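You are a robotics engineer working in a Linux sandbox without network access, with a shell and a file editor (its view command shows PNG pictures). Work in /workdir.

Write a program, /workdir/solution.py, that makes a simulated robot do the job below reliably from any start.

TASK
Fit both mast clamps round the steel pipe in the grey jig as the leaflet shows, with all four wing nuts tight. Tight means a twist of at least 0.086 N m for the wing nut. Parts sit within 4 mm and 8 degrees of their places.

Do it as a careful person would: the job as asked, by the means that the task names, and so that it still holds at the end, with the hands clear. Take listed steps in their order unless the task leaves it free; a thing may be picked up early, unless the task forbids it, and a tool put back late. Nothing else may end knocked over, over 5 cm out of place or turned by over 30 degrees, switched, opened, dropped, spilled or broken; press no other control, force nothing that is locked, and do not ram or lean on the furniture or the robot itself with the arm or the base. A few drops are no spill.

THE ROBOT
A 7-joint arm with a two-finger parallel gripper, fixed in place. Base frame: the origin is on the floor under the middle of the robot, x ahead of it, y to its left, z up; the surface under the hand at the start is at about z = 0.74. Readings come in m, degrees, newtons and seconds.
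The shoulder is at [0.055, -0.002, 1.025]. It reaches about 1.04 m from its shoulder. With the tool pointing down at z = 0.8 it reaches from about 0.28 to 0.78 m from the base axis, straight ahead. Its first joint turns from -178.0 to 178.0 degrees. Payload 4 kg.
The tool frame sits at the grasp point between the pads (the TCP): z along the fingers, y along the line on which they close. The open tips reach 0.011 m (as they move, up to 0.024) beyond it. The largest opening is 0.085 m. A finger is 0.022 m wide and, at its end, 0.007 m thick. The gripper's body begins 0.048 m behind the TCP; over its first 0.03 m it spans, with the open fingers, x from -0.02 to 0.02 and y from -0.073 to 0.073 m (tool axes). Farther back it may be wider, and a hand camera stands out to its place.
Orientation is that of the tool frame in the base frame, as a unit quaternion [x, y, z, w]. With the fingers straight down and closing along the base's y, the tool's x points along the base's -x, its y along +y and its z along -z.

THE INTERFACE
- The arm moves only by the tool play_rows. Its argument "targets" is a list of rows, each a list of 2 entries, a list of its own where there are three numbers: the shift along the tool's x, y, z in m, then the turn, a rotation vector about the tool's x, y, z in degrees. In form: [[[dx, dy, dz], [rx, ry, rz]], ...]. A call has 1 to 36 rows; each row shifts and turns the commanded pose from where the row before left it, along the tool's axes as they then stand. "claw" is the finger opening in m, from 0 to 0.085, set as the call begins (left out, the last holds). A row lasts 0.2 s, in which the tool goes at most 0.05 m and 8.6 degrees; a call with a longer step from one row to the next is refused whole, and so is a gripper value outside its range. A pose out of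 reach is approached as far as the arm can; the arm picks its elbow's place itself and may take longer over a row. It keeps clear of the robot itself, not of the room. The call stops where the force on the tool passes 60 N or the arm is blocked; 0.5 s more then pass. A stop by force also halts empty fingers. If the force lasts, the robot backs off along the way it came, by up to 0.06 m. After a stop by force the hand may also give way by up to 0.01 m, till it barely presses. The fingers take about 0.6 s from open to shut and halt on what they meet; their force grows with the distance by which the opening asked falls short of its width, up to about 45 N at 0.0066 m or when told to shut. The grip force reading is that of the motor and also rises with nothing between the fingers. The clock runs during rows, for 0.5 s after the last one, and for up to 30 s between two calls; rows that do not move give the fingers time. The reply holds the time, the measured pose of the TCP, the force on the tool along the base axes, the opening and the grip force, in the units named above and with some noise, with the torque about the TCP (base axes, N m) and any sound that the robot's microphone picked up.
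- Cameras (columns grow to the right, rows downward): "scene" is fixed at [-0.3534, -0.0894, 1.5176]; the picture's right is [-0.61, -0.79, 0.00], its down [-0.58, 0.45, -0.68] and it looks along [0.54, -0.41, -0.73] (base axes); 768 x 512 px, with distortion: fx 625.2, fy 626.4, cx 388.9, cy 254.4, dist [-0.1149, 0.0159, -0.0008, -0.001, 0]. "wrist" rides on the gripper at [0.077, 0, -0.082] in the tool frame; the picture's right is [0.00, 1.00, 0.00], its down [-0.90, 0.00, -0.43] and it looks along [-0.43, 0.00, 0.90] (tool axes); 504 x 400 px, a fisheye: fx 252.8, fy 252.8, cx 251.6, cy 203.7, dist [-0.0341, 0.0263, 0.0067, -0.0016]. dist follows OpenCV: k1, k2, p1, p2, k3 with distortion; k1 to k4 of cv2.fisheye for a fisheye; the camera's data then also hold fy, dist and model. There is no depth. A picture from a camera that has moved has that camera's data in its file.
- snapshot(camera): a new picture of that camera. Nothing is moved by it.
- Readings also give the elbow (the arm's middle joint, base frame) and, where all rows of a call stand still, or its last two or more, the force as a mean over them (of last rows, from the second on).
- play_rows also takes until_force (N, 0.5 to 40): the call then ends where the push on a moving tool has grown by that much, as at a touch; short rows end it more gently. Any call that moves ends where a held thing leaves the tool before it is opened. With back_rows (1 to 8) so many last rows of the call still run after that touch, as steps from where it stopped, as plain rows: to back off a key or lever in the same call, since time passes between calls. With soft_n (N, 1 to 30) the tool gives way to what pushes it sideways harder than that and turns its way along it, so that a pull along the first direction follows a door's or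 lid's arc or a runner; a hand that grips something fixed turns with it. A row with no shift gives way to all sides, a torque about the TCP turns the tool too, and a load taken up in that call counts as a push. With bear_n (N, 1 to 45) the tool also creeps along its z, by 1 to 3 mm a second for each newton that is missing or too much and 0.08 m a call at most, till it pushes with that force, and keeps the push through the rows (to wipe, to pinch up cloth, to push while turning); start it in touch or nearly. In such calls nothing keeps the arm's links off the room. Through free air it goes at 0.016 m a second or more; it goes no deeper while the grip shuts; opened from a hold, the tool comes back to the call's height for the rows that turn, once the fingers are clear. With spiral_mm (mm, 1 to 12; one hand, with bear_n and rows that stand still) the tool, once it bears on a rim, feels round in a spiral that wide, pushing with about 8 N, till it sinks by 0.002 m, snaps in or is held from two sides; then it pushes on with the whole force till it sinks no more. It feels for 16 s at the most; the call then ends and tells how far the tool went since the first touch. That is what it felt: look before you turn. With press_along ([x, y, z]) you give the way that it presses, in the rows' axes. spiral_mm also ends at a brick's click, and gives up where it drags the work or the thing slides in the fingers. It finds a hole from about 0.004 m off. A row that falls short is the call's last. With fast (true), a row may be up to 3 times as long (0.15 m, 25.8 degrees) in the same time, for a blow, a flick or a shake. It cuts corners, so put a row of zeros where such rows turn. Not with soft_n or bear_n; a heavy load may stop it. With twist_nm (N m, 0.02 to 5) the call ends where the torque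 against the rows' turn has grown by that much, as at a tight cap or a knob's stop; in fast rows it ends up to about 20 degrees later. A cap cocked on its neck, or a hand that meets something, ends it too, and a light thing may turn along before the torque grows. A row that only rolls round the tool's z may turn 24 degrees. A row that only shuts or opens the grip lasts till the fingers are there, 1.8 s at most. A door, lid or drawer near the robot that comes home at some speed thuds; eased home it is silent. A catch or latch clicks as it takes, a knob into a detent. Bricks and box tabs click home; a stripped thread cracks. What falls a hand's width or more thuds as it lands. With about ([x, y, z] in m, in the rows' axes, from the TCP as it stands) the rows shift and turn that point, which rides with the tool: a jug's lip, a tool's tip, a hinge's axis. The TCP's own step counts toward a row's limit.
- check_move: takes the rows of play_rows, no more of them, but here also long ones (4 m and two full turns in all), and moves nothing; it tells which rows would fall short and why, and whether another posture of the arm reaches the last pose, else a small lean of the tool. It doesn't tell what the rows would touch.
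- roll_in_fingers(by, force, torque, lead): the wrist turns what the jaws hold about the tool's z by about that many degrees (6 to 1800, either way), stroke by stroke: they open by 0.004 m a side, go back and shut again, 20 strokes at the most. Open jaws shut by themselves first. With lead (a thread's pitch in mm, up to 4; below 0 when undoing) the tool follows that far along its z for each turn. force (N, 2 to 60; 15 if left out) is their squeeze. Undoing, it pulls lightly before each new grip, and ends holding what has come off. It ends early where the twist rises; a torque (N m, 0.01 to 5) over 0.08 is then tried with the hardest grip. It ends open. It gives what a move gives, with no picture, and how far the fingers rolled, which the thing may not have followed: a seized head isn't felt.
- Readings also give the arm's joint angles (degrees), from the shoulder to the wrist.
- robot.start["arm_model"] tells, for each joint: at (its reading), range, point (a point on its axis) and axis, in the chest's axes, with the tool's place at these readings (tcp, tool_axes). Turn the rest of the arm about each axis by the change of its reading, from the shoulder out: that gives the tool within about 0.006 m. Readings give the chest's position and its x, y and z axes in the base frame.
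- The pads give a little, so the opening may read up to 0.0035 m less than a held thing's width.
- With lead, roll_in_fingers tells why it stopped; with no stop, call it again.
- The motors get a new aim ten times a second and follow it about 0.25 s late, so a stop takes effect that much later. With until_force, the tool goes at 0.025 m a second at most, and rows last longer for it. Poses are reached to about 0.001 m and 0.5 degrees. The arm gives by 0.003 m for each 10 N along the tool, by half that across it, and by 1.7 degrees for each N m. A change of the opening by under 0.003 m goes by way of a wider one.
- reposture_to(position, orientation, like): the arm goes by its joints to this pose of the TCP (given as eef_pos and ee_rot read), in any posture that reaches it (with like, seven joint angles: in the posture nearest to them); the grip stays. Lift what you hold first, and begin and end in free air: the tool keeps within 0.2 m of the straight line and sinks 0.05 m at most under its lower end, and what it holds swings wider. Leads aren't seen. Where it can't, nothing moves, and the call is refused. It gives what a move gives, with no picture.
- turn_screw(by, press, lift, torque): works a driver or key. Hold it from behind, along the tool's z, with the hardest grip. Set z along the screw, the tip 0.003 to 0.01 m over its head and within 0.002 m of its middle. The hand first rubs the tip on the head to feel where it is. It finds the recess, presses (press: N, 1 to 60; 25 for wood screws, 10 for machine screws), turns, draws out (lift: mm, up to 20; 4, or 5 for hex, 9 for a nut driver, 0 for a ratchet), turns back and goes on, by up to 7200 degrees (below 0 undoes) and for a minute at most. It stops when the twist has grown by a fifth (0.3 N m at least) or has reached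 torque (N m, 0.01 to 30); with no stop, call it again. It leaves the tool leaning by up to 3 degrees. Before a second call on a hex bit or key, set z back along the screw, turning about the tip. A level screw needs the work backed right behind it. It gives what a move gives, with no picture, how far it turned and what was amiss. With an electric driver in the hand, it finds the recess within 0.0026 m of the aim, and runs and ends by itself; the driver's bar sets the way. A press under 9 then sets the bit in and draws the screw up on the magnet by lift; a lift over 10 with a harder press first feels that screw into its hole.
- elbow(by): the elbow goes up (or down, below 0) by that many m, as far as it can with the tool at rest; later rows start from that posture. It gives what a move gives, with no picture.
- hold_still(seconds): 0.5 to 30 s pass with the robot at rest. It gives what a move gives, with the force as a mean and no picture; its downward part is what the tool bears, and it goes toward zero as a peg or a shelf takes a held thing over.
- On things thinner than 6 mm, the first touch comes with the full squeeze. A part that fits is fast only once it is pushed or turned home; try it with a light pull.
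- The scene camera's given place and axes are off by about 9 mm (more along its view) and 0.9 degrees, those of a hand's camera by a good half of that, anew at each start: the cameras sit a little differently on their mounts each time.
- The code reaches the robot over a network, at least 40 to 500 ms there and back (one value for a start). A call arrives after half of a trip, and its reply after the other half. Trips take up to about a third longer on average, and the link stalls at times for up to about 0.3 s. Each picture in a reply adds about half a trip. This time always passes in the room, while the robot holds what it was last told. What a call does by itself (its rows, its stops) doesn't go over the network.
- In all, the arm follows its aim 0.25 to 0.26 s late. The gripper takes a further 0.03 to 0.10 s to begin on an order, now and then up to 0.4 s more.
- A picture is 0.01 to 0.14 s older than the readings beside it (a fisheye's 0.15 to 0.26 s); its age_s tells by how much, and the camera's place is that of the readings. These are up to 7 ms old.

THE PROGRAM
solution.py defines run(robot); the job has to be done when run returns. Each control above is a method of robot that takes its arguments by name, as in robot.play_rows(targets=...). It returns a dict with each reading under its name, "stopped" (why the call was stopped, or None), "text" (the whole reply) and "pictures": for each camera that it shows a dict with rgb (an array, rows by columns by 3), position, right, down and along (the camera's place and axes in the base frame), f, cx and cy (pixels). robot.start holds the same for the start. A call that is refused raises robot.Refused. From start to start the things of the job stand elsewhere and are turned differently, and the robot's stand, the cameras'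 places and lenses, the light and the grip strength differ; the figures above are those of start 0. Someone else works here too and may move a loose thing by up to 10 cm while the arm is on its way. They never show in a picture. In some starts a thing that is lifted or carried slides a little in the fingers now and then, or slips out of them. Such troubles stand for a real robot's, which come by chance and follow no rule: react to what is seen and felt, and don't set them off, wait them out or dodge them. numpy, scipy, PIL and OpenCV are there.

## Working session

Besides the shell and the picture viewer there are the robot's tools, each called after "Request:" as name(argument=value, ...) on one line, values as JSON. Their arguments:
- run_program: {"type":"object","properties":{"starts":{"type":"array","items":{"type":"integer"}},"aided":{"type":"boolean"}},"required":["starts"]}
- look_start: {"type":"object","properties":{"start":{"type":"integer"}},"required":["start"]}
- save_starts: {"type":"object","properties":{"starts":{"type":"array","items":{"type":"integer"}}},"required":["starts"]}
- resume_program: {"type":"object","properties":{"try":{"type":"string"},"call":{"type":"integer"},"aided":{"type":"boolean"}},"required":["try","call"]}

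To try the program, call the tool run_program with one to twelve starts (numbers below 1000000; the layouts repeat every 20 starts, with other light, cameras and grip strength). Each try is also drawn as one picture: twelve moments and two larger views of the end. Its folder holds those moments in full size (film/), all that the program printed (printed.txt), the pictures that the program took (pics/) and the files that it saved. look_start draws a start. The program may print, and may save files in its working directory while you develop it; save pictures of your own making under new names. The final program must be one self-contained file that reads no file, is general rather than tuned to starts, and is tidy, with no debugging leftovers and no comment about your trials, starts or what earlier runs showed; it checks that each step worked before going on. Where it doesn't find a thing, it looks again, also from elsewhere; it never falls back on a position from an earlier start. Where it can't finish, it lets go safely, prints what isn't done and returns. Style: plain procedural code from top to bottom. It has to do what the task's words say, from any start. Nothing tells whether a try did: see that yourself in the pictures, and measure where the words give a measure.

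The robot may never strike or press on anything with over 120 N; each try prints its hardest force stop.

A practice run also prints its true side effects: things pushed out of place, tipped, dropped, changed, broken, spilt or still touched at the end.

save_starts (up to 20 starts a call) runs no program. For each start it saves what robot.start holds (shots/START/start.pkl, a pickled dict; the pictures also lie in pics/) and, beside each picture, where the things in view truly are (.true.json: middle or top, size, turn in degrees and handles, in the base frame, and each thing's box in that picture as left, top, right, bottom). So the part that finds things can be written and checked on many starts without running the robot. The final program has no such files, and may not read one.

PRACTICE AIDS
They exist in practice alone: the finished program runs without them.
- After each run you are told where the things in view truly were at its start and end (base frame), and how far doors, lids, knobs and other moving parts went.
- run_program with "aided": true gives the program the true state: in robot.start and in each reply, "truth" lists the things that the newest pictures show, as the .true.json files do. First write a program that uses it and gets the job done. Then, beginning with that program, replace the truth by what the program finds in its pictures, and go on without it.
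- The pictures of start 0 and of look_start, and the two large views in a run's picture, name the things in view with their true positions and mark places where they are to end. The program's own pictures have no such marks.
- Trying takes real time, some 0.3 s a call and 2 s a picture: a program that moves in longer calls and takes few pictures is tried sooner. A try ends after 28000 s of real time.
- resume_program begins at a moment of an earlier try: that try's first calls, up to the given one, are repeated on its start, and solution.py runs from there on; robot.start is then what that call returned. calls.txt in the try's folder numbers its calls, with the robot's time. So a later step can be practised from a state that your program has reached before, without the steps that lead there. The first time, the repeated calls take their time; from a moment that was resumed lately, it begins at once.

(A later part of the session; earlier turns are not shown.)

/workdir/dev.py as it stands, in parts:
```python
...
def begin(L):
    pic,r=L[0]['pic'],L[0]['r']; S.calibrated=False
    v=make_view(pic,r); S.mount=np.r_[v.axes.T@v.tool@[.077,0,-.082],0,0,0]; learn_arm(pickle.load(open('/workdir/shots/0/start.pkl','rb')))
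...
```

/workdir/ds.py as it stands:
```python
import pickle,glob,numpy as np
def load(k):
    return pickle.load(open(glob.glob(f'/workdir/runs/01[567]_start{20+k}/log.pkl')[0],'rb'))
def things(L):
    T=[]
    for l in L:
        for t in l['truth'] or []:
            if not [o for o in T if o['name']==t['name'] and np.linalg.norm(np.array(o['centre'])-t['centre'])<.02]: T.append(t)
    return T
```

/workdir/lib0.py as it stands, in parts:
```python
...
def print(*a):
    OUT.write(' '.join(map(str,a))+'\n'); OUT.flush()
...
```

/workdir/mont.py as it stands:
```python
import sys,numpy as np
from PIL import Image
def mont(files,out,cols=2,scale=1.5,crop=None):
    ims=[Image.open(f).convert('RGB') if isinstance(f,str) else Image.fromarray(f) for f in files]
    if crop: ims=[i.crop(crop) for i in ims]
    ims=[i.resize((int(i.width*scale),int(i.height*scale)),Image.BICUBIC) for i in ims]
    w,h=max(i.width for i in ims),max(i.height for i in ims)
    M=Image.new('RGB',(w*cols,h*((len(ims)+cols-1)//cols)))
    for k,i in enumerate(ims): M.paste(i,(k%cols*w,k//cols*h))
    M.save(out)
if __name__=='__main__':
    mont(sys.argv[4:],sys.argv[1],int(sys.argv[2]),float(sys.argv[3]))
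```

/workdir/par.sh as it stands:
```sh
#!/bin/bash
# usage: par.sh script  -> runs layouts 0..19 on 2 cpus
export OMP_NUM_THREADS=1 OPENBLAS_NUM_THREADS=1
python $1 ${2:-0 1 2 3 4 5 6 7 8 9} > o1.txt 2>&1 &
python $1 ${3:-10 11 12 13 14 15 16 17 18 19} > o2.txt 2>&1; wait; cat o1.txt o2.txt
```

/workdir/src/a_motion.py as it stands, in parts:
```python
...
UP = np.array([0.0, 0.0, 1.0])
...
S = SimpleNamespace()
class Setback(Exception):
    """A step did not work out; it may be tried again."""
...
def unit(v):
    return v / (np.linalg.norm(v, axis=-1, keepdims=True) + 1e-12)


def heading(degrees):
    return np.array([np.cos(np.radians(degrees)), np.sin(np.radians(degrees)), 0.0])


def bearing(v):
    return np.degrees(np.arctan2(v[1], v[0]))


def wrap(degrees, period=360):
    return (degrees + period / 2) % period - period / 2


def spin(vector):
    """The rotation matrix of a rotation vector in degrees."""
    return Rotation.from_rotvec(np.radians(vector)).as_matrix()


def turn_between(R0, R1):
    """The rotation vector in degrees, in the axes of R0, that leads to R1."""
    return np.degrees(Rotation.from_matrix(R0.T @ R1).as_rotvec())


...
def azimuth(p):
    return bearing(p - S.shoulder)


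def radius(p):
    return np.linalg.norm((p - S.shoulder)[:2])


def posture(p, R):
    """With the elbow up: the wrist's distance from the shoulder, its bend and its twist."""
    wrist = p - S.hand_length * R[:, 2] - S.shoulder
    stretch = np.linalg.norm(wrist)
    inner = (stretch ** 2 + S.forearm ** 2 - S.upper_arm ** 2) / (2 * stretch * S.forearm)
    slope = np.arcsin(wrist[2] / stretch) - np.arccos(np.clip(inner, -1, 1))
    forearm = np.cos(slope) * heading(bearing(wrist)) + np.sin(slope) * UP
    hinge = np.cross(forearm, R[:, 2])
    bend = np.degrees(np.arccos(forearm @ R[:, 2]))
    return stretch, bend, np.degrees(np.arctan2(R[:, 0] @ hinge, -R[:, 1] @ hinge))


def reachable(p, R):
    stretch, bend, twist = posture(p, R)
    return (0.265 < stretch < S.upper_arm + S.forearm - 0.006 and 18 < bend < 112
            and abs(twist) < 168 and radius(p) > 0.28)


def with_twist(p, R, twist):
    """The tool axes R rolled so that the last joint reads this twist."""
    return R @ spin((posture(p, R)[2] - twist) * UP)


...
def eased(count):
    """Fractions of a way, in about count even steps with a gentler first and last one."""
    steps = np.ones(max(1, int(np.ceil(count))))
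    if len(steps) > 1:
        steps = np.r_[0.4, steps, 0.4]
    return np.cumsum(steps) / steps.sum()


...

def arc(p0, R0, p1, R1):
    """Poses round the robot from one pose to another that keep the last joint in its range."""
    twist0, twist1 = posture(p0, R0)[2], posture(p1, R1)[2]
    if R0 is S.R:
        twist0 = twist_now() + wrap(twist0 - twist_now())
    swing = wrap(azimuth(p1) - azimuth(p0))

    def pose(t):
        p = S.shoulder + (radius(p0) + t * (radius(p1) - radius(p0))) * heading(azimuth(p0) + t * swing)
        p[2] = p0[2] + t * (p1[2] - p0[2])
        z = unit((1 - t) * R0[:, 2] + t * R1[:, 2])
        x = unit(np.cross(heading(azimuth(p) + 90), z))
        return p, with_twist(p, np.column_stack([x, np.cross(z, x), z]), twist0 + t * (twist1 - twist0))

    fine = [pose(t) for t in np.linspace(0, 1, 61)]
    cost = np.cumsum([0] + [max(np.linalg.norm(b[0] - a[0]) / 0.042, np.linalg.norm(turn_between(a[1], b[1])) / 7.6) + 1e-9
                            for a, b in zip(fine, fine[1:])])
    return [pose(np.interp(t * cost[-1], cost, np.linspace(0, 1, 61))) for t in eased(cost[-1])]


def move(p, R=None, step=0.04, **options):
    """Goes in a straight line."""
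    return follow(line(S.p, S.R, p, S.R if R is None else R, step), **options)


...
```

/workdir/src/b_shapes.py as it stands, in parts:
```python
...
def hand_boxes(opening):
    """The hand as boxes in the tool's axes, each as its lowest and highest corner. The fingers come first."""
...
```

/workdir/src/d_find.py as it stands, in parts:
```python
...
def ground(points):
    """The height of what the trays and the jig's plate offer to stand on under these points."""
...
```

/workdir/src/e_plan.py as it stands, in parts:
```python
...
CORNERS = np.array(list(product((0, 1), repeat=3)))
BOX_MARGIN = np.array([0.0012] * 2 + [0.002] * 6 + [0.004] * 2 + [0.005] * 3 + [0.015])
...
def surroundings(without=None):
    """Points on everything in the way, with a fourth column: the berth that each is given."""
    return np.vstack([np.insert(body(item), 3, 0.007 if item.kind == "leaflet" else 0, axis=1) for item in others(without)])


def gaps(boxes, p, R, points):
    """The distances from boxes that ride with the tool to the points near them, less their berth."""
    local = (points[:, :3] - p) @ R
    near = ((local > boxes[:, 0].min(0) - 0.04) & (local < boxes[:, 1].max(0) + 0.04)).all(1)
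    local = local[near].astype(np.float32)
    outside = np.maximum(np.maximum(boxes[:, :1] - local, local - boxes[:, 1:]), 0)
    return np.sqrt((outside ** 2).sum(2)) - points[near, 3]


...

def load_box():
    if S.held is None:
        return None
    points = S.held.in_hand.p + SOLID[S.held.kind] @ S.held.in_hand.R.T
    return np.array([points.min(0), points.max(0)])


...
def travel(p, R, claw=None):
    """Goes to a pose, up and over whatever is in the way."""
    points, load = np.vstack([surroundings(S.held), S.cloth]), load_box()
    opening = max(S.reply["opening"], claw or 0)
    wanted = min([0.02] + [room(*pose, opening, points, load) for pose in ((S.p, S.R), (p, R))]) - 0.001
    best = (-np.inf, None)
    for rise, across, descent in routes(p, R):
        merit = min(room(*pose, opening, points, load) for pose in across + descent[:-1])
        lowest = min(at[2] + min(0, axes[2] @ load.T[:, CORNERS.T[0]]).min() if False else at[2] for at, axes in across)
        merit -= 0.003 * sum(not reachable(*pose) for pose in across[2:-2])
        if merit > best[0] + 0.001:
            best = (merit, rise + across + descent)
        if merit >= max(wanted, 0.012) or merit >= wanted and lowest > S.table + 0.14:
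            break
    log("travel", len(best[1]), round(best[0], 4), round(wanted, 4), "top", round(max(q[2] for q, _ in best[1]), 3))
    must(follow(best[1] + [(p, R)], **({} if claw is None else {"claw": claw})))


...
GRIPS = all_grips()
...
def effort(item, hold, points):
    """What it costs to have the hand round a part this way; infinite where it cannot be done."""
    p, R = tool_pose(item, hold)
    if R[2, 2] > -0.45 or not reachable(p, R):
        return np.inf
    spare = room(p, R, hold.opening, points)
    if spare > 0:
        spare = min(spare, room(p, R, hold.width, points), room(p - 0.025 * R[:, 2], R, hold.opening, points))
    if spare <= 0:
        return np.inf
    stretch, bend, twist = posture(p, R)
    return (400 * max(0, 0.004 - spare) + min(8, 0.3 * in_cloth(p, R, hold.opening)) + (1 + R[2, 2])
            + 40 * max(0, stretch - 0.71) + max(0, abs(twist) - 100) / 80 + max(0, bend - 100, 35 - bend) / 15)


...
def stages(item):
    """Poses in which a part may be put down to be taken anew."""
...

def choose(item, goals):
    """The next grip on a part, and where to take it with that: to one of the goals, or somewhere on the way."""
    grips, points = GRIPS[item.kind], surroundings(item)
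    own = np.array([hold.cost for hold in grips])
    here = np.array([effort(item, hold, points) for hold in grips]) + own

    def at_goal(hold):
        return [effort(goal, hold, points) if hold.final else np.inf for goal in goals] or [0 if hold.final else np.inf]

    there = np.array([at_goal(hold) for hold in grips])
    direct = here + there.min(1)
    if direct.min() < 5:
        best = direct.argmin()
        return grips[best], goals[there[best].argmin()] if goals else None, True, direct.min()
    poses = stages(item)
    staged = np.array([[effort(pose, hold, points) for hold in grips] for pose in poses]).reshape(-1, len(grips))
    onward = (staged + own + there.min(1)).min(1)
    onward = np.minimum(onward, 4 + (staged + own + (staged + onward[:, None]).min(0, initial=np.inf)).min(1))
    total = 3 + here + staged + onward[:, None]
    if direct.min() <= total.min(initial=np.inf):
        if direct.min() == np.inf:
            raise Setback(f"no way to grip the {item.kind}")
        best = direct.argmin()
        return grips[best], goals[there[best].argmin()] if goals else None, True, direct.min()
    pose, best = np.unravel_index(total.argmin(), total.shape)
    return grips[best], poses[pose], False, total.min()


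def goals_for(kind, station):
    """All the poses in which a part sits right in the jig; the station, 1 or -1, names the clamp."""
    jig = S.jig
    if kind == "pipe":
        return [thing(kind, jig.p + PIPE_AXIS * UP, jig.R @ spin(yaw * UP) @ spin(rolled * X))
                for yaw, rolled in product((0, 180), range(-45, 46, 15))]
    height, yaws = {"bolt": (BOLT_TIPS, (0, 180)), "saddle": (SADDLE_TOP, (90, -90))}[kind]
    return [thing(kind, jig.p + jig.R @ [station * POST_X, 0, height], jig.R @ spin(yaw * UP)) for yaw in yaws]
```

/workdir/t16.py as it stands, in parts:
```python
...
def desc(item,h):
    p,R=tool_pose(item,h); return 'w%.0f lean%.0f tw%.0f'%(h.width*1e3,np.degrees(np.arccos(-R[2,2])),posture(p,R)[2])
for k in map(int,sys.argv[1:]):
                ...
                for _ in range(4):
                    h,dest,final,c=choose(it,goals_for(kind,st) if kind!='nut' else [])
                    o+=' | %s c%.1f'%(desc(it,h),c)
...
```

```bash
cd /workdir && ls runs runs/007_start0 && python -c "
import pickle
s=pickle.load(open('shots/0/start.pkl','rb')); print(s['arm_model']['range'], s['arm_model']['at'])" && head -c 6000 runs/007_start0/out.txt 2>/dev/null || head -c 5000 runs/007_start0/printed.txt
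```

```text
runs:
002_start0
003_start0
004_start0
005_start0
006_start0
007_start0
008_start0
009_start0
010_start0
011_start0
012_start0
013_start0
014_start0
015_start23
015_start25
016_start20
016_start21
016_start22
016_start24
016_start26
016_start27
016_start28
016_start29
016_start30
017_start31
017_start32
017_start33
017_start34
017_start35
017_start36
017_start37
017_start38
017_start39

runs/007_start0:
calls.txt
film
film.png
log.pkl
out.txt
pics
printed.txt
solution.py
[[-175.0, 175.0], [-126.0, 126.0], [-175.0, 175.0], [2.0, 145.0], [-175.0, 175.0], [-117.0, 117.0], [-175.0, 175.0]] [-64.25, 22.57, 0.64, 81.31, -0.27, 76.07, -115.16]
go t 69.7 [0.4853, -0.5423, 0.7898] err [ 1.8 -0.2  0.8] [ 0.03 -0.34 -0.02] None F [1.5, 0.3, -1.0] T [0.0, 0.01, 0.0] op 0.0647 45.4 q [-53.4, 67.0, -4.3, 39.8, 3.9, 73.0, 60.5]
go t 73.0 [0.4847, -0.5405, 0.7905] err [ 1.5 -0.4  1.5] [-0.29 -0.35 -0.18] None F [0.8, 0.4, -0.7] T [0.02, 0.02, 0.0] op 0.0647 44.9 q [-57.7, 67.7, -19.6, 40.7, 18.8, 73.2, 144.4]
go t 74.0 [0.4853, -0.5412, 0.7726] err [2.  0.4 1.4] [-0.22 -0.26 -0.18] None F [0.2, 0.4, -1.3] T [-0.01, 0.02, -0.04] op 0.0647 44.9 q [-57.6, 69.2, -19.4, 40.8, 19.0, 71.8, 144.3]
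claw t 75.5 [0.485, -0.5415, 0.7731] err [1.7 0.1 1.9] [-0.22 -0.26 -0.18] None F [0.3, -0.5, -0.7] T [-0.01, -0.02, 0.0] op 0.0786 0.1 q [-57.7, 69.1, -19.4, 40.8, 19.0, 71.8, 144.3]
go t 76.5 [0.4848, -0.5423, 0.8535] err [ 1.5 -0.7  2.3] [-0.29 -0.35 -0.34] None F [-0.6, 0.2, -0.1] T [-0.04, -0.01, -0.01] op 0.0786 0.1 q [-57.2, 64.8, -19.9, 35.2, 18.0, 81.4, 145.5]
go t 79.6 [0.4844, -0.5409, 0.8525] err [1.1 0.7 1.3] [-0.1  -0.12 -0.24] None F [0.2, -0.5, -0.6] T [-0.01, -0.02, 0.01] op 0.0786 0.0 q [-53.4, 63.7, -5.2, 35.6, 4.7, 80.7, 60.1]
go t 82.8 [0.4848, -0.5416, 0.8529] err [1.5 0.  1.7] [ 0.01 -0.16  0.14] None F [-0.2, 0.6, -0.3] T [0.01, 0.0, -0.01] op 0.0786 0.1 q [-49.6, 63.6, 9.4, 35.6, -8.7, 81.1, -24.8]
go t 85.3 [0.4708, -0.4717, 0.8248] err [ 0.  -0.7  1.3] [ 0.17 -0.33  0.01] None F [-0.1, -0.4, 0.3] T [-0.02, 0.0, 0.02] op 0.0786 0.0 q [-1.3, 57.7, 50.1, 109.6, -0.4, -7.2, -58.1]
go t 86.3 [0.4735, -0.4866, 0.7814] err [ 0.  -0.5  0.7] [ 0.06 -0.3  -0.1 ] None F [-0.5, -1.0, 0.5] T [0.03, 0.02, -0.01] op 0.0786 0.0 q [-4.1, 63.8, 47.9, 106.9, -2.4, -10.3, -59.2]
go t 87.4 [0.4764, -0.5013, 0.7688] err [ 0.3 -0.2  1. ] [ 0.16 -0.19 -0.06] None F [0.7, 0.5, -0.8] T [0.01, 0.05, 0.02] op 0.0786 0.0 q [-6.4, 65.6, 46.9, 104.4, -2.4, -10.5, -59.1]
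go t 88.5 [0.4762, -0.5013, 0.768] err [ 0.4 -0.3  1.2] [ 0.16 -0.19 -0.06] None F [0.1, 0.5, -0.9] T [0.0, 0.03, 0.02] op 0.0786 0.1 q [-6.4, 65.7, 46.9, 104.4, -2.4, -10.6, -59.1]
claw t 90.1 [0.4763, -0.5013, 0.7682] err [ 0.5 -0.3  1.4] [ 0.16 -0.19 -0.06] None F [1.4, 0.1, 0.8] T [0.01, 0.03, 0.01] op 0.0649 44.8 q [-6.3, 65.7, 46.9, 104.3, -2.4, -10.5, -59.1]
go t 91.4 [0.4779, -0.501, 0.8589] err [1.8 0.1 1.1] [ 0.24 -0.25 -0.03] None F [0.6, -1.3, -0.3] T [-0.01, 0.02, -0.02] op 0.0649 45.1 q [-5.2, 53.6, 49.1, 104.6, 1.3, -1.9, -54.3]
go t 93.6 [0.4757, -0.5006, 0.9195] err [-0.4  0.5  1.7] [ 0.19 -0.31 -0.02] None F [0.2, 0.0, -0.8] T [0.01, 0.01, -0.02] op 0.0649 45.4 q [-47.8, 53.6, 8.0, 44.9, -6.8, 81.8, -26.4]
go t 96.2 [0.2004, -0.5002, 0.9304] err [ 0.4 -0.2  0.4] [ 0.06 -0.34 -0.08] None F [0.4, 0.0, -0.1] T [0.0, 0.01, 0.01] op 0.0649 44.5 q [-57.8, 35.6, 28.6, 82.1, -18.0, 66.9, -71.1]
go t 98.8 [0.1123, -0.4766, 0.9004] err [ 0.9 -1.  -0.3] [-0.12 -0.12 -0.15] None F [0.7, -0.1, -0.7] T [0.04, 0.02, -0.01] op 0.0649 44.8 q [-92.3, 28.2, 19.5, 119.1, -74.2, 49.0, -49.6]
go t 99.9 [0.1131, -0.4749, 0.8703] err [ 1.7  0.7 -0.4] [-0.06 -0.14 -0.01] None F [-0.2, 0.4, -1.2] T [0.0, -0.01, 0.03] op 0.0649 45.0 q [-93.3, 32.1, 18.3, 120.7, -79.7, 47.9, -42.5]
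go t 100.9 [0.1108, -0.4763, 0.8699] err [ 1.   0.1 -1.2] [-0.02 -0.16 -0.11] None F [0.2, -0.2, -0.5] T [0.02, 0.03, -0.02] op 0.0649 45.0 q [-93.5, 32.3, 18.4, 120.4, -79.6, 48.1, -42.5]
go t 102.0 [0.1116, -0.4755, 0.8711] err [ 1.2  0.2 -0.8] [-0.06 -0.14 -0.01] None F [0.0, -0.9, -1.0] T [-0.01, 0.0, 0.01] op 0.0649 45.1 q [-93.4, 32.1, 18.4, 120.6, -79.5, 48.1, -42.5]
go t 104.9 [0.1106, -0.4759, 0.8326] err [-0.8 -0.3  4.9] [-0.29  0.05 -0.24] stopped in row 9: the force on the tool changed by as much as was asked; the commanded pose now lies on the row's line, as far along as the tool got F [-2.1, -0.3, 0.7] T [-0.01, 0.1, 0.02] op 0.0649 44.8 q [-94.4, 37.5, 17.2, 122.0, -87.2, 47.2, -33.1]
stopped in row 9: the force on the tool changed by as much as was asked; the commanded pose now lies on the row's line, as far along as the tool got
still t 106.0 [0.1107, -0.4758, 0.8326] err [0.1 0.1 0. ] [-0.07  0.14 -0.05] None F [-3.0, -1.9, 0.1] T [-0.04, 0.08, 0.01] op 0.0649 45.0 q [-94.4, 37.4, 17.2, 122.1, -87.4, 47.1, -32.9]
claw t 108.1 [0.1135, -0.4755, 0.8327] err [2.9 0.4 0.1] [ 0.28 -0.1  -0.13] None F [-0.8, 0.2, 0.1] T [0.0, -0.01, 0.02] op 0.0802 0.0 q [-94.2, 37.5, 17.1, 122.0, -87.1, 47.2, -33.7]
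go t 109.2 [0.0964, -0.4625, 0.9066] err [1.  1.5 1.1] [ 0.03 -0.12  0.15] None F [0.4, 1.0, 0.2] T [-0.02, 0.0, -0.02] op 0.0802 0.2 q [-93.8, 26.7, 21.4, 120.5, -72.6, 51.0, -48.2]
    grey clamp jig [0.159, -0.514, 0.773] 143.0 0 [0.74, 0.806]
    short steel pipe [0.449, -0.653, 0.77] -170.0 8 [0.743, 0.797]
    u-bolt [0.118, -0.482, 0.79] -37.0 2 [0.751, 0.829]
    pipe saddle [-0.113, -0.641, 0.756] -34.0 0 [0.744, 0.768]
    u-bolt [0.201, -0.545, 0.79] -37.0 1 [0.751, 0.829]
    pipe saddle [-0.045, -0.403, 0.752] 54.0 0 [0.74, 0.764]
    wing nut [0.004, -0.477, 0.75] 99.0 0 [0.74, 0.759]
    wing nut [-0.094, -0.47, 0.75] 13.0 0 [0.74, 0.759]
    wing nut [0.008, -0.708, 0.75] -143.0 0 [0.74, 0.759]
    wing nut [-0.188, -0.626, 0.754] -93.0 0 [0.744, 0.763]
    red saddle tray [-0.13, -0.608, 0.746] 180.0 0 [0.74, 0.753]
    mast clamps leaflet [0.155, -0.838, 0.873] 180.0 0 [0.74, 1.005]
    red pipe tray [0.439, -0.599, 0.749] -170.0 0 [0.74, 0.758]
go t 112.1 [0.0966, -0.4639, 0.9355] err [ 1.2  0.1 -0. ] [ 0.15 -0.21  0.04] None F [0.1, -0.1, -0.3] T [0.02, 0.02, -0.01] op 0.0802 0.0 q [-66.7, 28.6, 28.7, 93.0, -15.2, 62.5, -60.4]
go t 115.3 [0.3008, -0.4997, 0.8988] err [ 0.8  0.3 -1.2] [ 0.22 -0.29  0.27] None F [-0.6, 0.4, -0.3] T [0.0, -0.02, 0.02] op 0.0852 0.1 q [-62.5, 40.3, 3.7, 75.6, -3.0, 64.2, -3.1]
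go t 118.3 [0.4487, -0.6328, 0.857] err [ 2.3  0.8 -0.2] [ 0.26 -0.18  0.17] None F [0.0, 0.2, -0.6] T [-0.04, -0.01, 0.0] op 0.0852 0.2 q [-59.4, 63.4, -9.8, 37.1, 14.3, 69.3, 62.1]
still t 119.5 [0.4484, -0.6333, 0.8573] err [2.  0.3 0.1] [ 0.16 -0.31  0.07] None F [0.1, 0.1, 0.0] T [-0.02
```

```bash
cd /workdir && cat o1.txt o2.txt | grep -v -i "warn\|tool_pose" | awk '/^==/{k=$2} k>=6&&k<10||k>=15' ; grep -h -o "q \[.*\] \[.*\]" runs/01[567]*/out.txt | awk '{gsub(/[\[\]]/," "); if ($7<25) print}' | head -20
```

```text
== 6 jig r 0.49 yaw 23
   bolt r0.64 | w65 lean1 tw-25 c12.9 -> r0.55 z4 w65 lean0 tw90 | w65 lean60 tw-141 c7.9 -> r0.54 z88 w65 lean30 tw16
   bolt r0.68 | w65 lean18 tw128 c13.2 -> r0.56 z18 w65 lean20 tw-19 | w65 lean20 tw129 c8.0 -> r0.61 z18 w65 lean20 tw123 | w65 lean50 tw-159 c2.5 -> r0.45 z88 w65 lean40 tw-10
   nut r0.73 | w3 lean0 tw1 c4.9 -> r0.55 z0 w3 lean0 tw-92 | w16 lean0 tw90 c0.0
   81s
q   32   4 -15 119   4  22  -3    0.38 21.95  0.13  mean force:  -0.11, 0.07, 0.0 
q   14   4  -1 119  -1  22   1    0.39 22.37  0.63  mean force:  -0.12, 0.04, -0.23 
q   -2   4  12 119  -3  22   3    0.38 22.15 -0.17  mean force:  -0.18, -0.32, -0.13 
q  -14   4  22 119  -6  22   6    0.38 22.27  0.06  mean force:  -0.33, 0.01, 0.41 
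q   28  41  10  93 -11  23 -57     0.51  22.52 -72.06  mean force:  0.0, 0.05, 0.16 
q   21   4 -12 118   3  22  -3    0.39 22.33 -0.21  mean force:  0.29, -0.02, -0.64 
q    3   4   1 119  -2  22   2    0.38 22.28  1.35  mean force:  0.15, -0.51, -0.09 
q  -12   4  14 119  -4  22   3    0.38 22.36 -0.45  mean force:  -0.14, -0.18, -0.26 
q  -24   3  25 120  -6  22   6    0.38 22.07 -0.15  mean force:  -0.31, -0.25, -0.22 
q  -86   6 -40 118  13  23 -12    0.38 22.42 -0.94  mean force:  0.44, -0.36, -0.23 
q  -101    5  -23  119    5   22   -4    0.38 21.62  0.63  mean force:  -0.18, 0.01, 0.16 
q  -113    4   -6  119    1   22   -1    0.38 22.4  -0.07  mean force:  -0.19, -0.24, -0.11 
q  -123    4    7  119   -2   22    2    0.38 22.51  0.47  mean force:  0.1, 0.0, 0.42 
q  -70  41   5  92  -4  22 -62     0.52  22.48 -70.05  mean force:  0.02, -0.49, 0.16 
q   14   4  -7 119   0  22   0    0.38 21.72  1.07  mean force:  0.27, 0.19, -0.83 
q   -3   4   7 119  -2  22   2    0.38 21.65  0.82  mean force:  -0.02, -0.53, -0.22 
q  -19   4  19 119  -6  23   6    0.39 22.5   0.48  mean force:  -0.32, -0.58, -0.08 
q  -31   4  30 120  -7  22   7    0.39 22.43 -0.29  mean force:  0.1, -0.41, 0.18 
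q   22   4  10 119  -2  22   2    0.38 22.39 -0.95  mean force:  0.17, 0.19, -0.16 
q    4   4  23 120  -6  22   6    0.38 22.02  0.16  mean force:  -0.04, -0.16, -0.11 
```

```bash
cd /workdir && pkill -f t16.py; python - <<'E'
s=open('src/a_motion.py').read()
a=s.index('def posture(p, R):'); b=s.index('def with_twist')
s=s[:a]+'''def posture(p, R):
    """With the elbow up: the wrist's distance from the shoulder, its bend and its twist."""
    wrist = p - S.hand_length * R[:, 2] - S.shoulder
    stretch, out = np.linalg.norm(wrist), heading(bearing(wrist))
    inner = (stretch ** 2 + S.forearm ** 2 - S.upper_arm ** 2) / (2 * stretch * S.forearm)
    slope = np.arcsin(wrist[2] / stretch) - np.arccos(min(1, max(-1, inner)))
    x, y, z = (np.cos(slope) * out + np.sin(slope) * UP) @ R
    backward = ((np.sin(slope) * out - np.cos(slope) * UP) @ R[:, 2]) < -0.4 * np.hypot(x, y)
    sign = -1 if backward else 1
    return stretch, sign * np.degrees(np.arccos(z)), np.degrees(np.arctan2(sign * y, sign * x))


def reachable(p, R):
    stretch, bend, twist = posture(p, R)
    return (0.265 < stretch < S.upper_arm + S.forearm - 0.006 and -75 < bend < 112
            and abs(twist) < (168 if bend > 20 else 135) and radius(p) > 0.28)


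'''+s[b:]
a=s.index('def arc('); b=s.index('def move(')
s=s[:a]+'''def unrolled(p, z):
    """Tool axes along z with x pointing away from the robot."""
    x = unit(np.cross(heading(azimuth(p) + 90), z))
    return np.column_stack([-x, -np.cross(z, x), z]) if x @ heading(azimuth(p)) < 0 else np.column_stack([x, np.cross(z, x), z])


def arc(p0, R0, p1, R1):
    """Poses round the robot from one pose to another that keep the last joint in its range."""
    def winding(p, R):
        twist = posture(p, R)[2]
        return twist + wrap(-turn_between(unrolled(p, R[:, 2]), R)[2] - twist)

    roll0, roll1 = winding(p0, R0), winding(p1, R1)
    if R0 is S.R:
        joints = S.reply["joint angles"]
        roll0 += 360 * round((joints[6] + joints[4] * np.cos(np.radians(joints[5])) - roll0) / 360)
    swing = wrap(azimuth(p1) - azimuth(p0))

    def pose(t):
        p = S.shoulder + (radius(p0) + t * (radius(p1) - radius(p0))) * heading(azimuth(p0) + t * swing)
        p[2] = p0[2] + t * (p1[2] - p0[2])
        z = spin(t * swing * UP) @ unit((1 - t) * R0[:, 2] + t * spin(-swing * UP) @ R1[:, 2])
        return p, unrolled(p, z) @ spin(-(roll0 + t * (roll1 - roll0)) * UP)

    fine = [pose(t) for t in np.linspace(0, 1, 21)]
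    cost = np.cumsum([0] + [max(np.linalg.norm(b[0] - a[0]) / 0.042, np.linalg.norm(turn_between(a[1], b[1])) / 7.6) + 1e-9
                            for a, b in zip(fine, fine[1:])])
    return [pose(np.interp(t * cost[-1], cost, np.linspace(0, 1, 21))) for t in eased(cost[-1])]


'''+s[b:]
s=s.replace('''    return np.column_stack([-x, -np.cross(z, x), z]) if x @ heading(azimuth(p)) < 0 else np.column_stack([x, np.cross(z, x), z])''','''    return np.column_stack([x, np.cross(z, x), z])''').replace("x = unit(np.cross(heading(azimuth(p) + 90), z))\n    return","x = unit(np.cross(z, heading(azimuth(p) + 90)))\n    return")
open('src/a_motion.py','w').write(s)

s=open('src/e_plan.py').read()
a=s.index('def gaps('); b=s.index('def load_box')
s=s[:a]+'''def gaps(boxes, p, R, points, within):
    """For each box that rides with the tool, the distances to the points within reach of it, less their berth."""
    local = (R.T @ (points[:, :3] - p).T).astype(np.float32)
    low, high = boxes[:, 0, :, None] - within, boxes[:, 1, :, None] + within
    near = np.flatnonzero(((local > low.min(0)) & (local < high.max(0))).all(0))
    box, point = np.nonzero(((local[:, near] > low) & (local[:, near] < high)).all(1))
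    at = local[:, near[point]].T
    outside = np.maximum(np.maximum(boxes[box, 0] - at, at - boxes[box, 1]), 0)
    return box, np.linalg.norm(outside, axis=1) - points[near[point], 3]


def room(p, R, opening, points, load=None, enough=0.03):
    """How much more room than it needs the hand has at a pose, with a load given by its box."""
    boxes, margin = hand_boxes(opening), BOX_MARGIN
    if load is not None:
        boxes, margin = np.concatenate([boxes, [load]]), np.append(margin, 0.003)
    corners = p + (boxes[:, :1] + CORNERS * (boxes[:, 1:] - boxes[:, :1])) @ R.T
    above = (corners[..., 2] - ground(corners.reshape(-1, 3)).reshape(-1, 8)).min(1) - margin + 0.0007
    if above.min() < 0:
        return above.min()
    box, gap = gaps(boxes, p, R, points, enough + 0.012)
    return min((gap - margin[box]).min(initial=enough), above[2:].min(), above[:2].min() + 0.004)


def in_cloth(p, R, opening):
    """How many points of cloth the hand is in."""
    return len(gaps(hand_boxes(opening), p, R, S.cloth, 0.004)[0])


'''+s[b:]
s=s.replace('''    spare = room(p, R, hold.opening, points)
    if spare > 0:
        spare = min(spare, room(p, R, hold.width, points), room(p - 0.025 * R[:, 2], R, hold.opening, points))
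    if spare <= 0:
        return np.inf
''','''    spare = 0.004
    for back, opening in ((0, hold.opening), (0, hold.width), (0.025, hold.opening)):
        spare = room(p - back * R[:, 2], R, opening, points, enough=spare)
        if spare <= 0:
            return np.inf
''')
s=s.replace("400 * max(0, 0.004 - spare)","400 * (0.004 - spare)").replace("max(0, bend - 100, 35 - bend) / 15)","max(0, bend - 100, 20 - abs(bend)) / 20)")
s=s.replace("        lowest = min(at[2] + min(0, axes[2] @ load.T[:, CORNERS.T[0]]).min() if False else at[2] for at, axes in across)\n","        lowest = min(at[2] for at, _ in across)\n")
a=s.index('def choose('); b=s.index('def goals_for')
s=s[:a]+'''def cheapest(pose, costs, points):
    """Of a part's grips, each with a cost so far, the one that comes cheapest in this pose: its cost and number."""
    best = (np.inf, 0)
    for index in np.argsort(costs):
        if costs[index] + 0.1 >= best[0]:
            break
        best = min(best, (costs[index] + effort(pose, GRIPS[pose.kind][index], points), index))
    return best


def choose(item, goals):
    """The next grip on a part, where to take it with that, and whether that is one of the goals."""
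    grips, points = GRIPS[item.kind], surroundings(item)
    own = np.array([hold.cost for hold in grips])
    there = np.full((len(grips), len(goals) or 1), np.inf)
    for index, hold in enumerate(grips):
        if hold.final:
            there[index] = [effort(goal, hold, points) for goal in goals] or 0
    direct, best = cheapest(item, own + there.min(1), points)
    plans = [(direct, best, goals[there[best].argmin()] if goals else None, True)]
    if direct > 4:
        poses = stages(item)
        here = own + [effort(item, hold, points) for hold in grips]
        onward = np.array([cheapest(pose, own + there.min(1), points)[0] for pose in poses])
        fetched = [cheapest(pose, here, points) for pose in poses]
        if direct == np.inf and not any(np.isfinite(a + b) for a, (b, _) in zip(onward, fetched)):
            ready = [pose for pose, cost in zip(poses, onward) if np.isfinite(cost)]
            later = own + [min([effort(pose, hold, points) for pose in ready], default=np.inf) for hold in grips]
            onward = np.array([cheapest(pose, later, points)[0] for pose in poses])
        plans += [(3 + cost + after, index, pose, False) for pose, (cost, index), after in zip(poses, fetched, onward)]
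    cost, best, pose, final = min(plans, key=lambda plan: plan[0])
    if cost == np.inf:
        raise Setback(f"no way to grip the {item.kind}")
    S.cost = cost
    return grips[best], pose, final


'''+s[b:]
open('src/e_plan.py','w').write(s)
s=open('t16.py').read()
s=s.replace("h,dest,final,c=choose(it,goals_for(kind,st) if kind!='nut' else [])","h,dest,final=choose(it,goals_for(kind,st) if kind!='nut' else []); c=S.cost").replace("'w%.0f lean%.0f tw%.0f'%(h.width*1e3,np.degrees(np.arccos(-R[2,2])),posture(p,R)[2])","'w%.0f l%.0f b%.0f t%.0f'%(h.width*1e3,np.degrees(np.arccos(min(1,-R[2,2]))),*posture(p,R)[1:])")
open('t16.py','w').write(s)
E
cat > t17.py <<'E'
from dev import *
L=load(0); begin(L)
for l in L[2:14]:
    r=l['r']; p=np.array(r['eef_pos']); R=Rotation.from_quat(r['ee_rot']).as_matrix(); print(np.round(r['joint angles'])[4:],np.array(posture(p,R)),round(-turn_between(unrolled(p,R[:,2]),R)[2]))
E
python t17.py; timeout 550 ./par.sh t16.py
```

```text
[ -0.  75. -56.] [  0.52  74.86 -56.5 ] -57
[ 13.  23. -12.] [ 0.38 22.42 -0.93] 0
[ 5. 22. -4.] [ 0.38 21.61  0.7 ] 0
[ 1. 22. -1.] [ 0.38 22.39  0.04] 0
[-2. 22.  2.] [ 0.38 22.51  0.59] 0
[ -18.   62. -139.] [   0.58   59.7  -152.02] -152
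[-15.  90. -45.] [  0.65  89.94 -43.18] -53
[ -4.  22. -62.] [  0.52  22.45 -70.03] -64
[16. 51. 19.] [ 0.5  49.39 32.61] 33
[ 34.  75. -10.] [ 0.56 72.48 -6.22] 21
[53. 55. 66.] [ 0.48 44.85 79.78] 121
[ 34.  72. 127.] [  0.58  64.45 151.77] 151
== 0 jig r 0.52 yaw 42
   8s
== 1 jig r 0.63 yaw -81
   nut r0.51 | w3 l0 b39 t-11 c4.6 -> r0.55 z0 w3 l0 b47 t-92 | w16 l0 b46 t90 c0.0
   nut r0.74 | w38 l13 b53 t20 c7.8 -> r0.55 z0 w38 l12 b33 t-64 | w16 l0 b46 t45 c0.0
   10s
== 2 jig r 0.48 yaw -8
   bolt r0.59 | w65 l1 b50 t-8 c12.4 -> r0.61 z4 w65 l0 b54 t90 | w65 l10 b55 t-78 c7.2 -> r0.51 z18 w65 l10 b65 t-7 | w65 l50 b-60 t-3 c1.8 -> r0.43 z88 w65 l40 b99 t-6
   nut r0.85 | w38 l35 b31 t35 c8.1 -> r0.53 z0 w38 l36 b-27 t0 | w16 l0 b43 t90 c0.0
   8s
== 3 jig r 0.50 yaw -14
   nut r0.78 | w38 l24 b42 t35 c7.5 -> r0.55 z0 w38 l24 b27 t-99 | w16 l0 b46 t45 c0.0
   8s
== 4 jig r 0.55 yaw -69
   bolt r0.70 | w65 l2 b69 t-31 c10.3 -> r0.63 z18 w65 l0 b66 t148 | w65 l55 b-46 t17 c2.1 -> r0.53 z88 w65 l35 b79 t-45
   nut r0.74 | w3 l12 b66 t57 c5.2 -> r0.55 z0 w3 l12 b23 t0 | w16 l0 b46 t0 c0.0
   nut r0.64 | w3 l0 b61 t81 c4.6 -> r0.55 z0 w3 l0 b50 t0 | w16 l0 b47 t-0 c0.0
   11s
== 5 jig r 0.69 yaw -73
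   bolt r0.76 | w65 l9 b62 t-27 c12.9 -> r0.55 z4 w65 l10 b47 t-105 | w65 l10 b47 t105 c7.3 -> r0.69 z18 w65 l10 b59 t-28 | w65 l50 b-33 t27 c1.8 -> r0.71 z88 w65 l40 b68 t75
   saddle r0.88 | w28 l46 b51 t71 c12.4 -> r0.55 z24 w28 l48 b-53 t0 | w28 l0 b48 t0 c0.5 -> r0.68 z79 w28 l0 b76 t13
   nut r0.64 | w3 l0 b65 t35 c4.9 -> r0.55 z0 w3 l0 b50 t0 | w16 l0 b46 t0 c0.0
   8s
== 6 jig r 0.49 yaw 23
   bolt r0.64 | w65 l1 b55 t-25 c12.5 -> r0.55 z4 w65 l0 b46 t90 | w65 l55 b83 t-140 c7.5 -> r0.54 z88 w65 l35 b19 t-40
   bolt r0.68 | w65 l18 b35 t129 c13.3 -> r0.51 z4 w65 l20 b81 t-0 | w65 l50 b-63 t-0 c7.1 -> r0.45 z88 w65 l40 b99 t15
   nut r0.73 | w3 l0 b79 t1 c4.9 -> r0.55 z0 w3 l0 b47 t-92 | w16 l0 b46 t90 c0.0
   9s
== 7 jig r 0.50 yaw 17
   saddle r0.77 | w82 l15 b57 t1 c8.5 -> r0.55 z24 w82 l12 b32 t-65 | w28 l0 b48 t45 c0.5 -> r0.45 z79 w28 l0 b44 t-71
   8s
== 8 jig r 0.50 yaw 79
   nut r0.80 | w3 l25 b67 t-59 c6.2 -> r0.55 z0 w3 l24 b27 t-96 | w16 l0 b46 t-45 c0.0
   nut r0.73 | w16 l12 b55 t31 c4.2 -> r0.55 z0 w16 l12 b24 t0 | w16 l0 b46 t0 c0.0
   10s
== 9 jig r 0.53 yaw 47
   saddle r0.85 | w28 l35 b27 t-34 c7.2 -> r0.57 z24 w28 l36 b-22 t-0 | w28 l0 b50 t0 c0.5 -> r0.50 z79 w28 l0 b48 t-39
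   10s
== 10 jig r 0.54 yaw 10
   bolt r0.56 | w65 l0 b42 t-2 c13.3 -> r0.55 z4 w65 l0 b46 t90 | w65 l60 b88 t-141 c8.3 -> r0.59 z88 w65 l30 b7 t-107
   8s
== 11 jig r 0.46 yaw -19
   saddle r0.81 | w82 l22 b50 t32 c16.4 -> r0.60 z24 w82 l24 b30 t-90 | w28 l0 b55 t45 c0.5 -> r0.51 z79 w28 l0 b50 t73
   nut r0.56 | w3 l12 b52 t73 c5.3 -> r0.53 z0 w3 l12 b68 t-0 | w16 l0 b43 t-0 c0.0
   nut r0.71 | w3 l1 b74 t57 c5.4 -> r0.53 z0 w3 l0 b42 t-0 | w16 l0 b43 t-0 c0.0
   nut r0.64 | w3 l0 b65 t-16 c4.6 -> r0.55 z0 w3 l0 b47 t-88 | w16 l0 b46 t90 c0.0
   10s
== 12 jig r 0.42 yaw -83
   nut r0.62 | w3 l1 b58 t-67 c4.6 -> r0.55 z0 w3 l0 b47 t-88 | w16 l0 b46 t90 c0.0
   9s
== 13 jig r 0.48 yaw 5
   nut r0.70 | w16 l25 b70 t75 c5.3 -> r0.55 z0 w16 l24 b87 t17 | w16 l0 b46 t-0 c0.0
   nut r0.70 | w3 l1 b76 t49 c4.6 -> r0.55 z0 w3 l0 b49 t0 | w16 l0 b46 t0 c0.0
   8s
== 14 jig r 0.44 yaw 77
   bolt r0.66 | w65 l10 b43 t-42 c12.8 -> r0.61 z4 w65 l10 b55 t102 | w65 l55 b89 t-131 c7.4 -> r0.45 z88 w65 l35 b48 t-44
   bolt r0.72 | w65 l10 b56 t-46 c12.8 -> r0.61 z4 w65 l10 b55 t102 | w65 l55 b89 t-131 c7.4 -> r0.43 z88 w65 l35 b55 t-40
   nut r0.47 | w3 l0 b36 t-42 c4.6 -> r0.58 z0 w3 l0 b49 t-46 | w16 l0 b50 t-45 c-0.0
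   nut r0.64 | w3 l1 b58 t47 c5.7 -> r0.55 z0 w3 l0 b45 t0 | w16 l0 b47 t0 c0.0
   12s
== 15 jig r 0.60 yaw -10
   bolt r0.73 | w65 l1 b73 t1 c13.1 -> r0.57 z4 w65 l0 b48 t90 | w65 l60 b90 t-138 c8.1 -> r0.55 z88 w65 l30 b8 t67
   bolt r0.73 | w65 l1 b75 t-10 c13.1 -> r0.57 z4 w65 l0 b48 t90 | w65 l55 b85 t-137 c8.1 -> r0.65 z88 w65 l35 b8 t82
   nut r0.81 | w38 l24 b42 t2 c7.5 -> r0.58 z0 w38 l24 b29 t-93 | w16 l0 b51 t45 c0.0
   7s
== 16 jig r 0.46 yaw 85
   nut r0.57 | w3 l35 b98 t40 c6.5 -> r0.56 z0 w3 l36 b66 t49 | w16 l0 b47 t90 c0.0
   11s
== 17 jig r 0.47 yaw -31
   nut r0.64 | w3 l1 b58 t-2 c4.6 -> r0.55 z0 w3 l0 b47 t-92 | w16 l0 b46 t90 c0.0
   nut r0.76 | w16 l12 b75 t59 c4.5 -> r0.55 z0 w16 l12 b25 t-20 | w16 l0 b46 t-0 c0.0
   10s
== 18 jig r 0.55 yaw -76
   nut r0.77 | w3 l12 b65 t35 c5.0 -> r0.59 z0 w3 l12 b28 t-0 | w16 l0 b52 t-0 c0.0
   9s
== 19 jig r 0.45 yaw 1
   9s
```

```bash
cd /workdir && cat > t18.py <<'E'
from dev import *
for k in range(20):
    L=load(k); begin(L); T=things(L); c=L[1]['pic']; p=np.array(c['position']); d=np.array(c['along']); q=p+d*(.74-p[2])/d[2]; a=azimuth(q)
    A=[wrap(azimuth(np.array(t['centre']))-a) for t in T if t['name'] in('wing nut','pipe saddle','u-bolt','short steel pipe')]
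    lf=[t for t in T if 'leaf' in t['name']][0]
    print(k,'%.0f'%a,'r%.2f'%radius(q),'parts %.0f %.0f'%(min(A),max(A)),'trays',[round(wrap(azimuth(np.array(t['centre']))-a)) for t in T if 'tray' in t['name'] or 'jig' in t['name']],'leaf %.0f r%.2f yaw %.0f'%(wrap(azimuth(np.array(lf['centre']))-a),radius(np.array(lf['centre'])),wrap(lf['yaw']+90-a,180)))
E
python t18.py
```

```text
0 -88 r0.58 parts -24 35 trays [8, -20, 30] leaf 4 r0.84 yaw -2
1 -8 r0.53 parts -38 29 trays [-1, 24, -22] leaf 2 r0.88 yaw 8
2 -9 r0.54 parts -38 33 trays [-9, 27, -24] leaf -3 r0.84 yaw 7
3 8 r0.52 parts -44 28 trays [8, 22, -27] leaf -4 r0.83 yaw -12
4 -15 r0.58 parts -28 41 trays [10, 35, -12] leaf 9 r0.88 yaw 14
5 -9 r0.66 parts -25 37 trays [12, 32, -13] leaf 13 r0.93 yaw 9
6 -11 r0.54 parts -31 43 trays [1, 37, -15] leaf 14 r0.83 yaw 15
7 4 r0.53 parts -41 23 trays [-13, 16, -32] leaf -8 r0.83 yaw -5
8 -14 r0.61 parts -28 44 trays [17, -11, 38] leaf 14 r0.82 yaw 14
9 -12 r0.62 parts -35 34 trays [5, -20, 28] leaf 2 r0.84 yaw 13
10 -19 r0.64 parts -36 36 trays [9, 30, -18] leaf 8 r0.80 yaw 19
11 -11 r0.51 parts -28 44 trays [11, 39, -14] leaf 10 r0.83 yaw 9
12 14 r0.48 parts -28 37 trays [14, 31, -23] leaf 8 r0.79 yaw -20
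13 22 r0.56 parts -42 21 trays [-10, 16, -35] leaf -10 r0.80 yaw -24
14 49 r0.50 parts -40 42 trays [5, -23, 29] leaf 0 r0.80 yaw -6
15 -3 r0.68 parts -35 29 trays [8, -19, 25] leaf 3 r0.93 yaw 2
16 14 r0.54 parts -40 34 trays [14, 29, -23] leaf 3 r0.76 yaw -14
17 5 r0.48 parts -43 29 trays [-7, 23, -32] leaf -6 r0.78 yaw -7
18 -8 r0.53 parts -39 33 trays [-5, -26, 27] leaf 4 r0.77 yaw 9
19 2 r0.54 parts -38 33 trays [-4, -24, 27] leaf 2 r0.79 yaw -4
```

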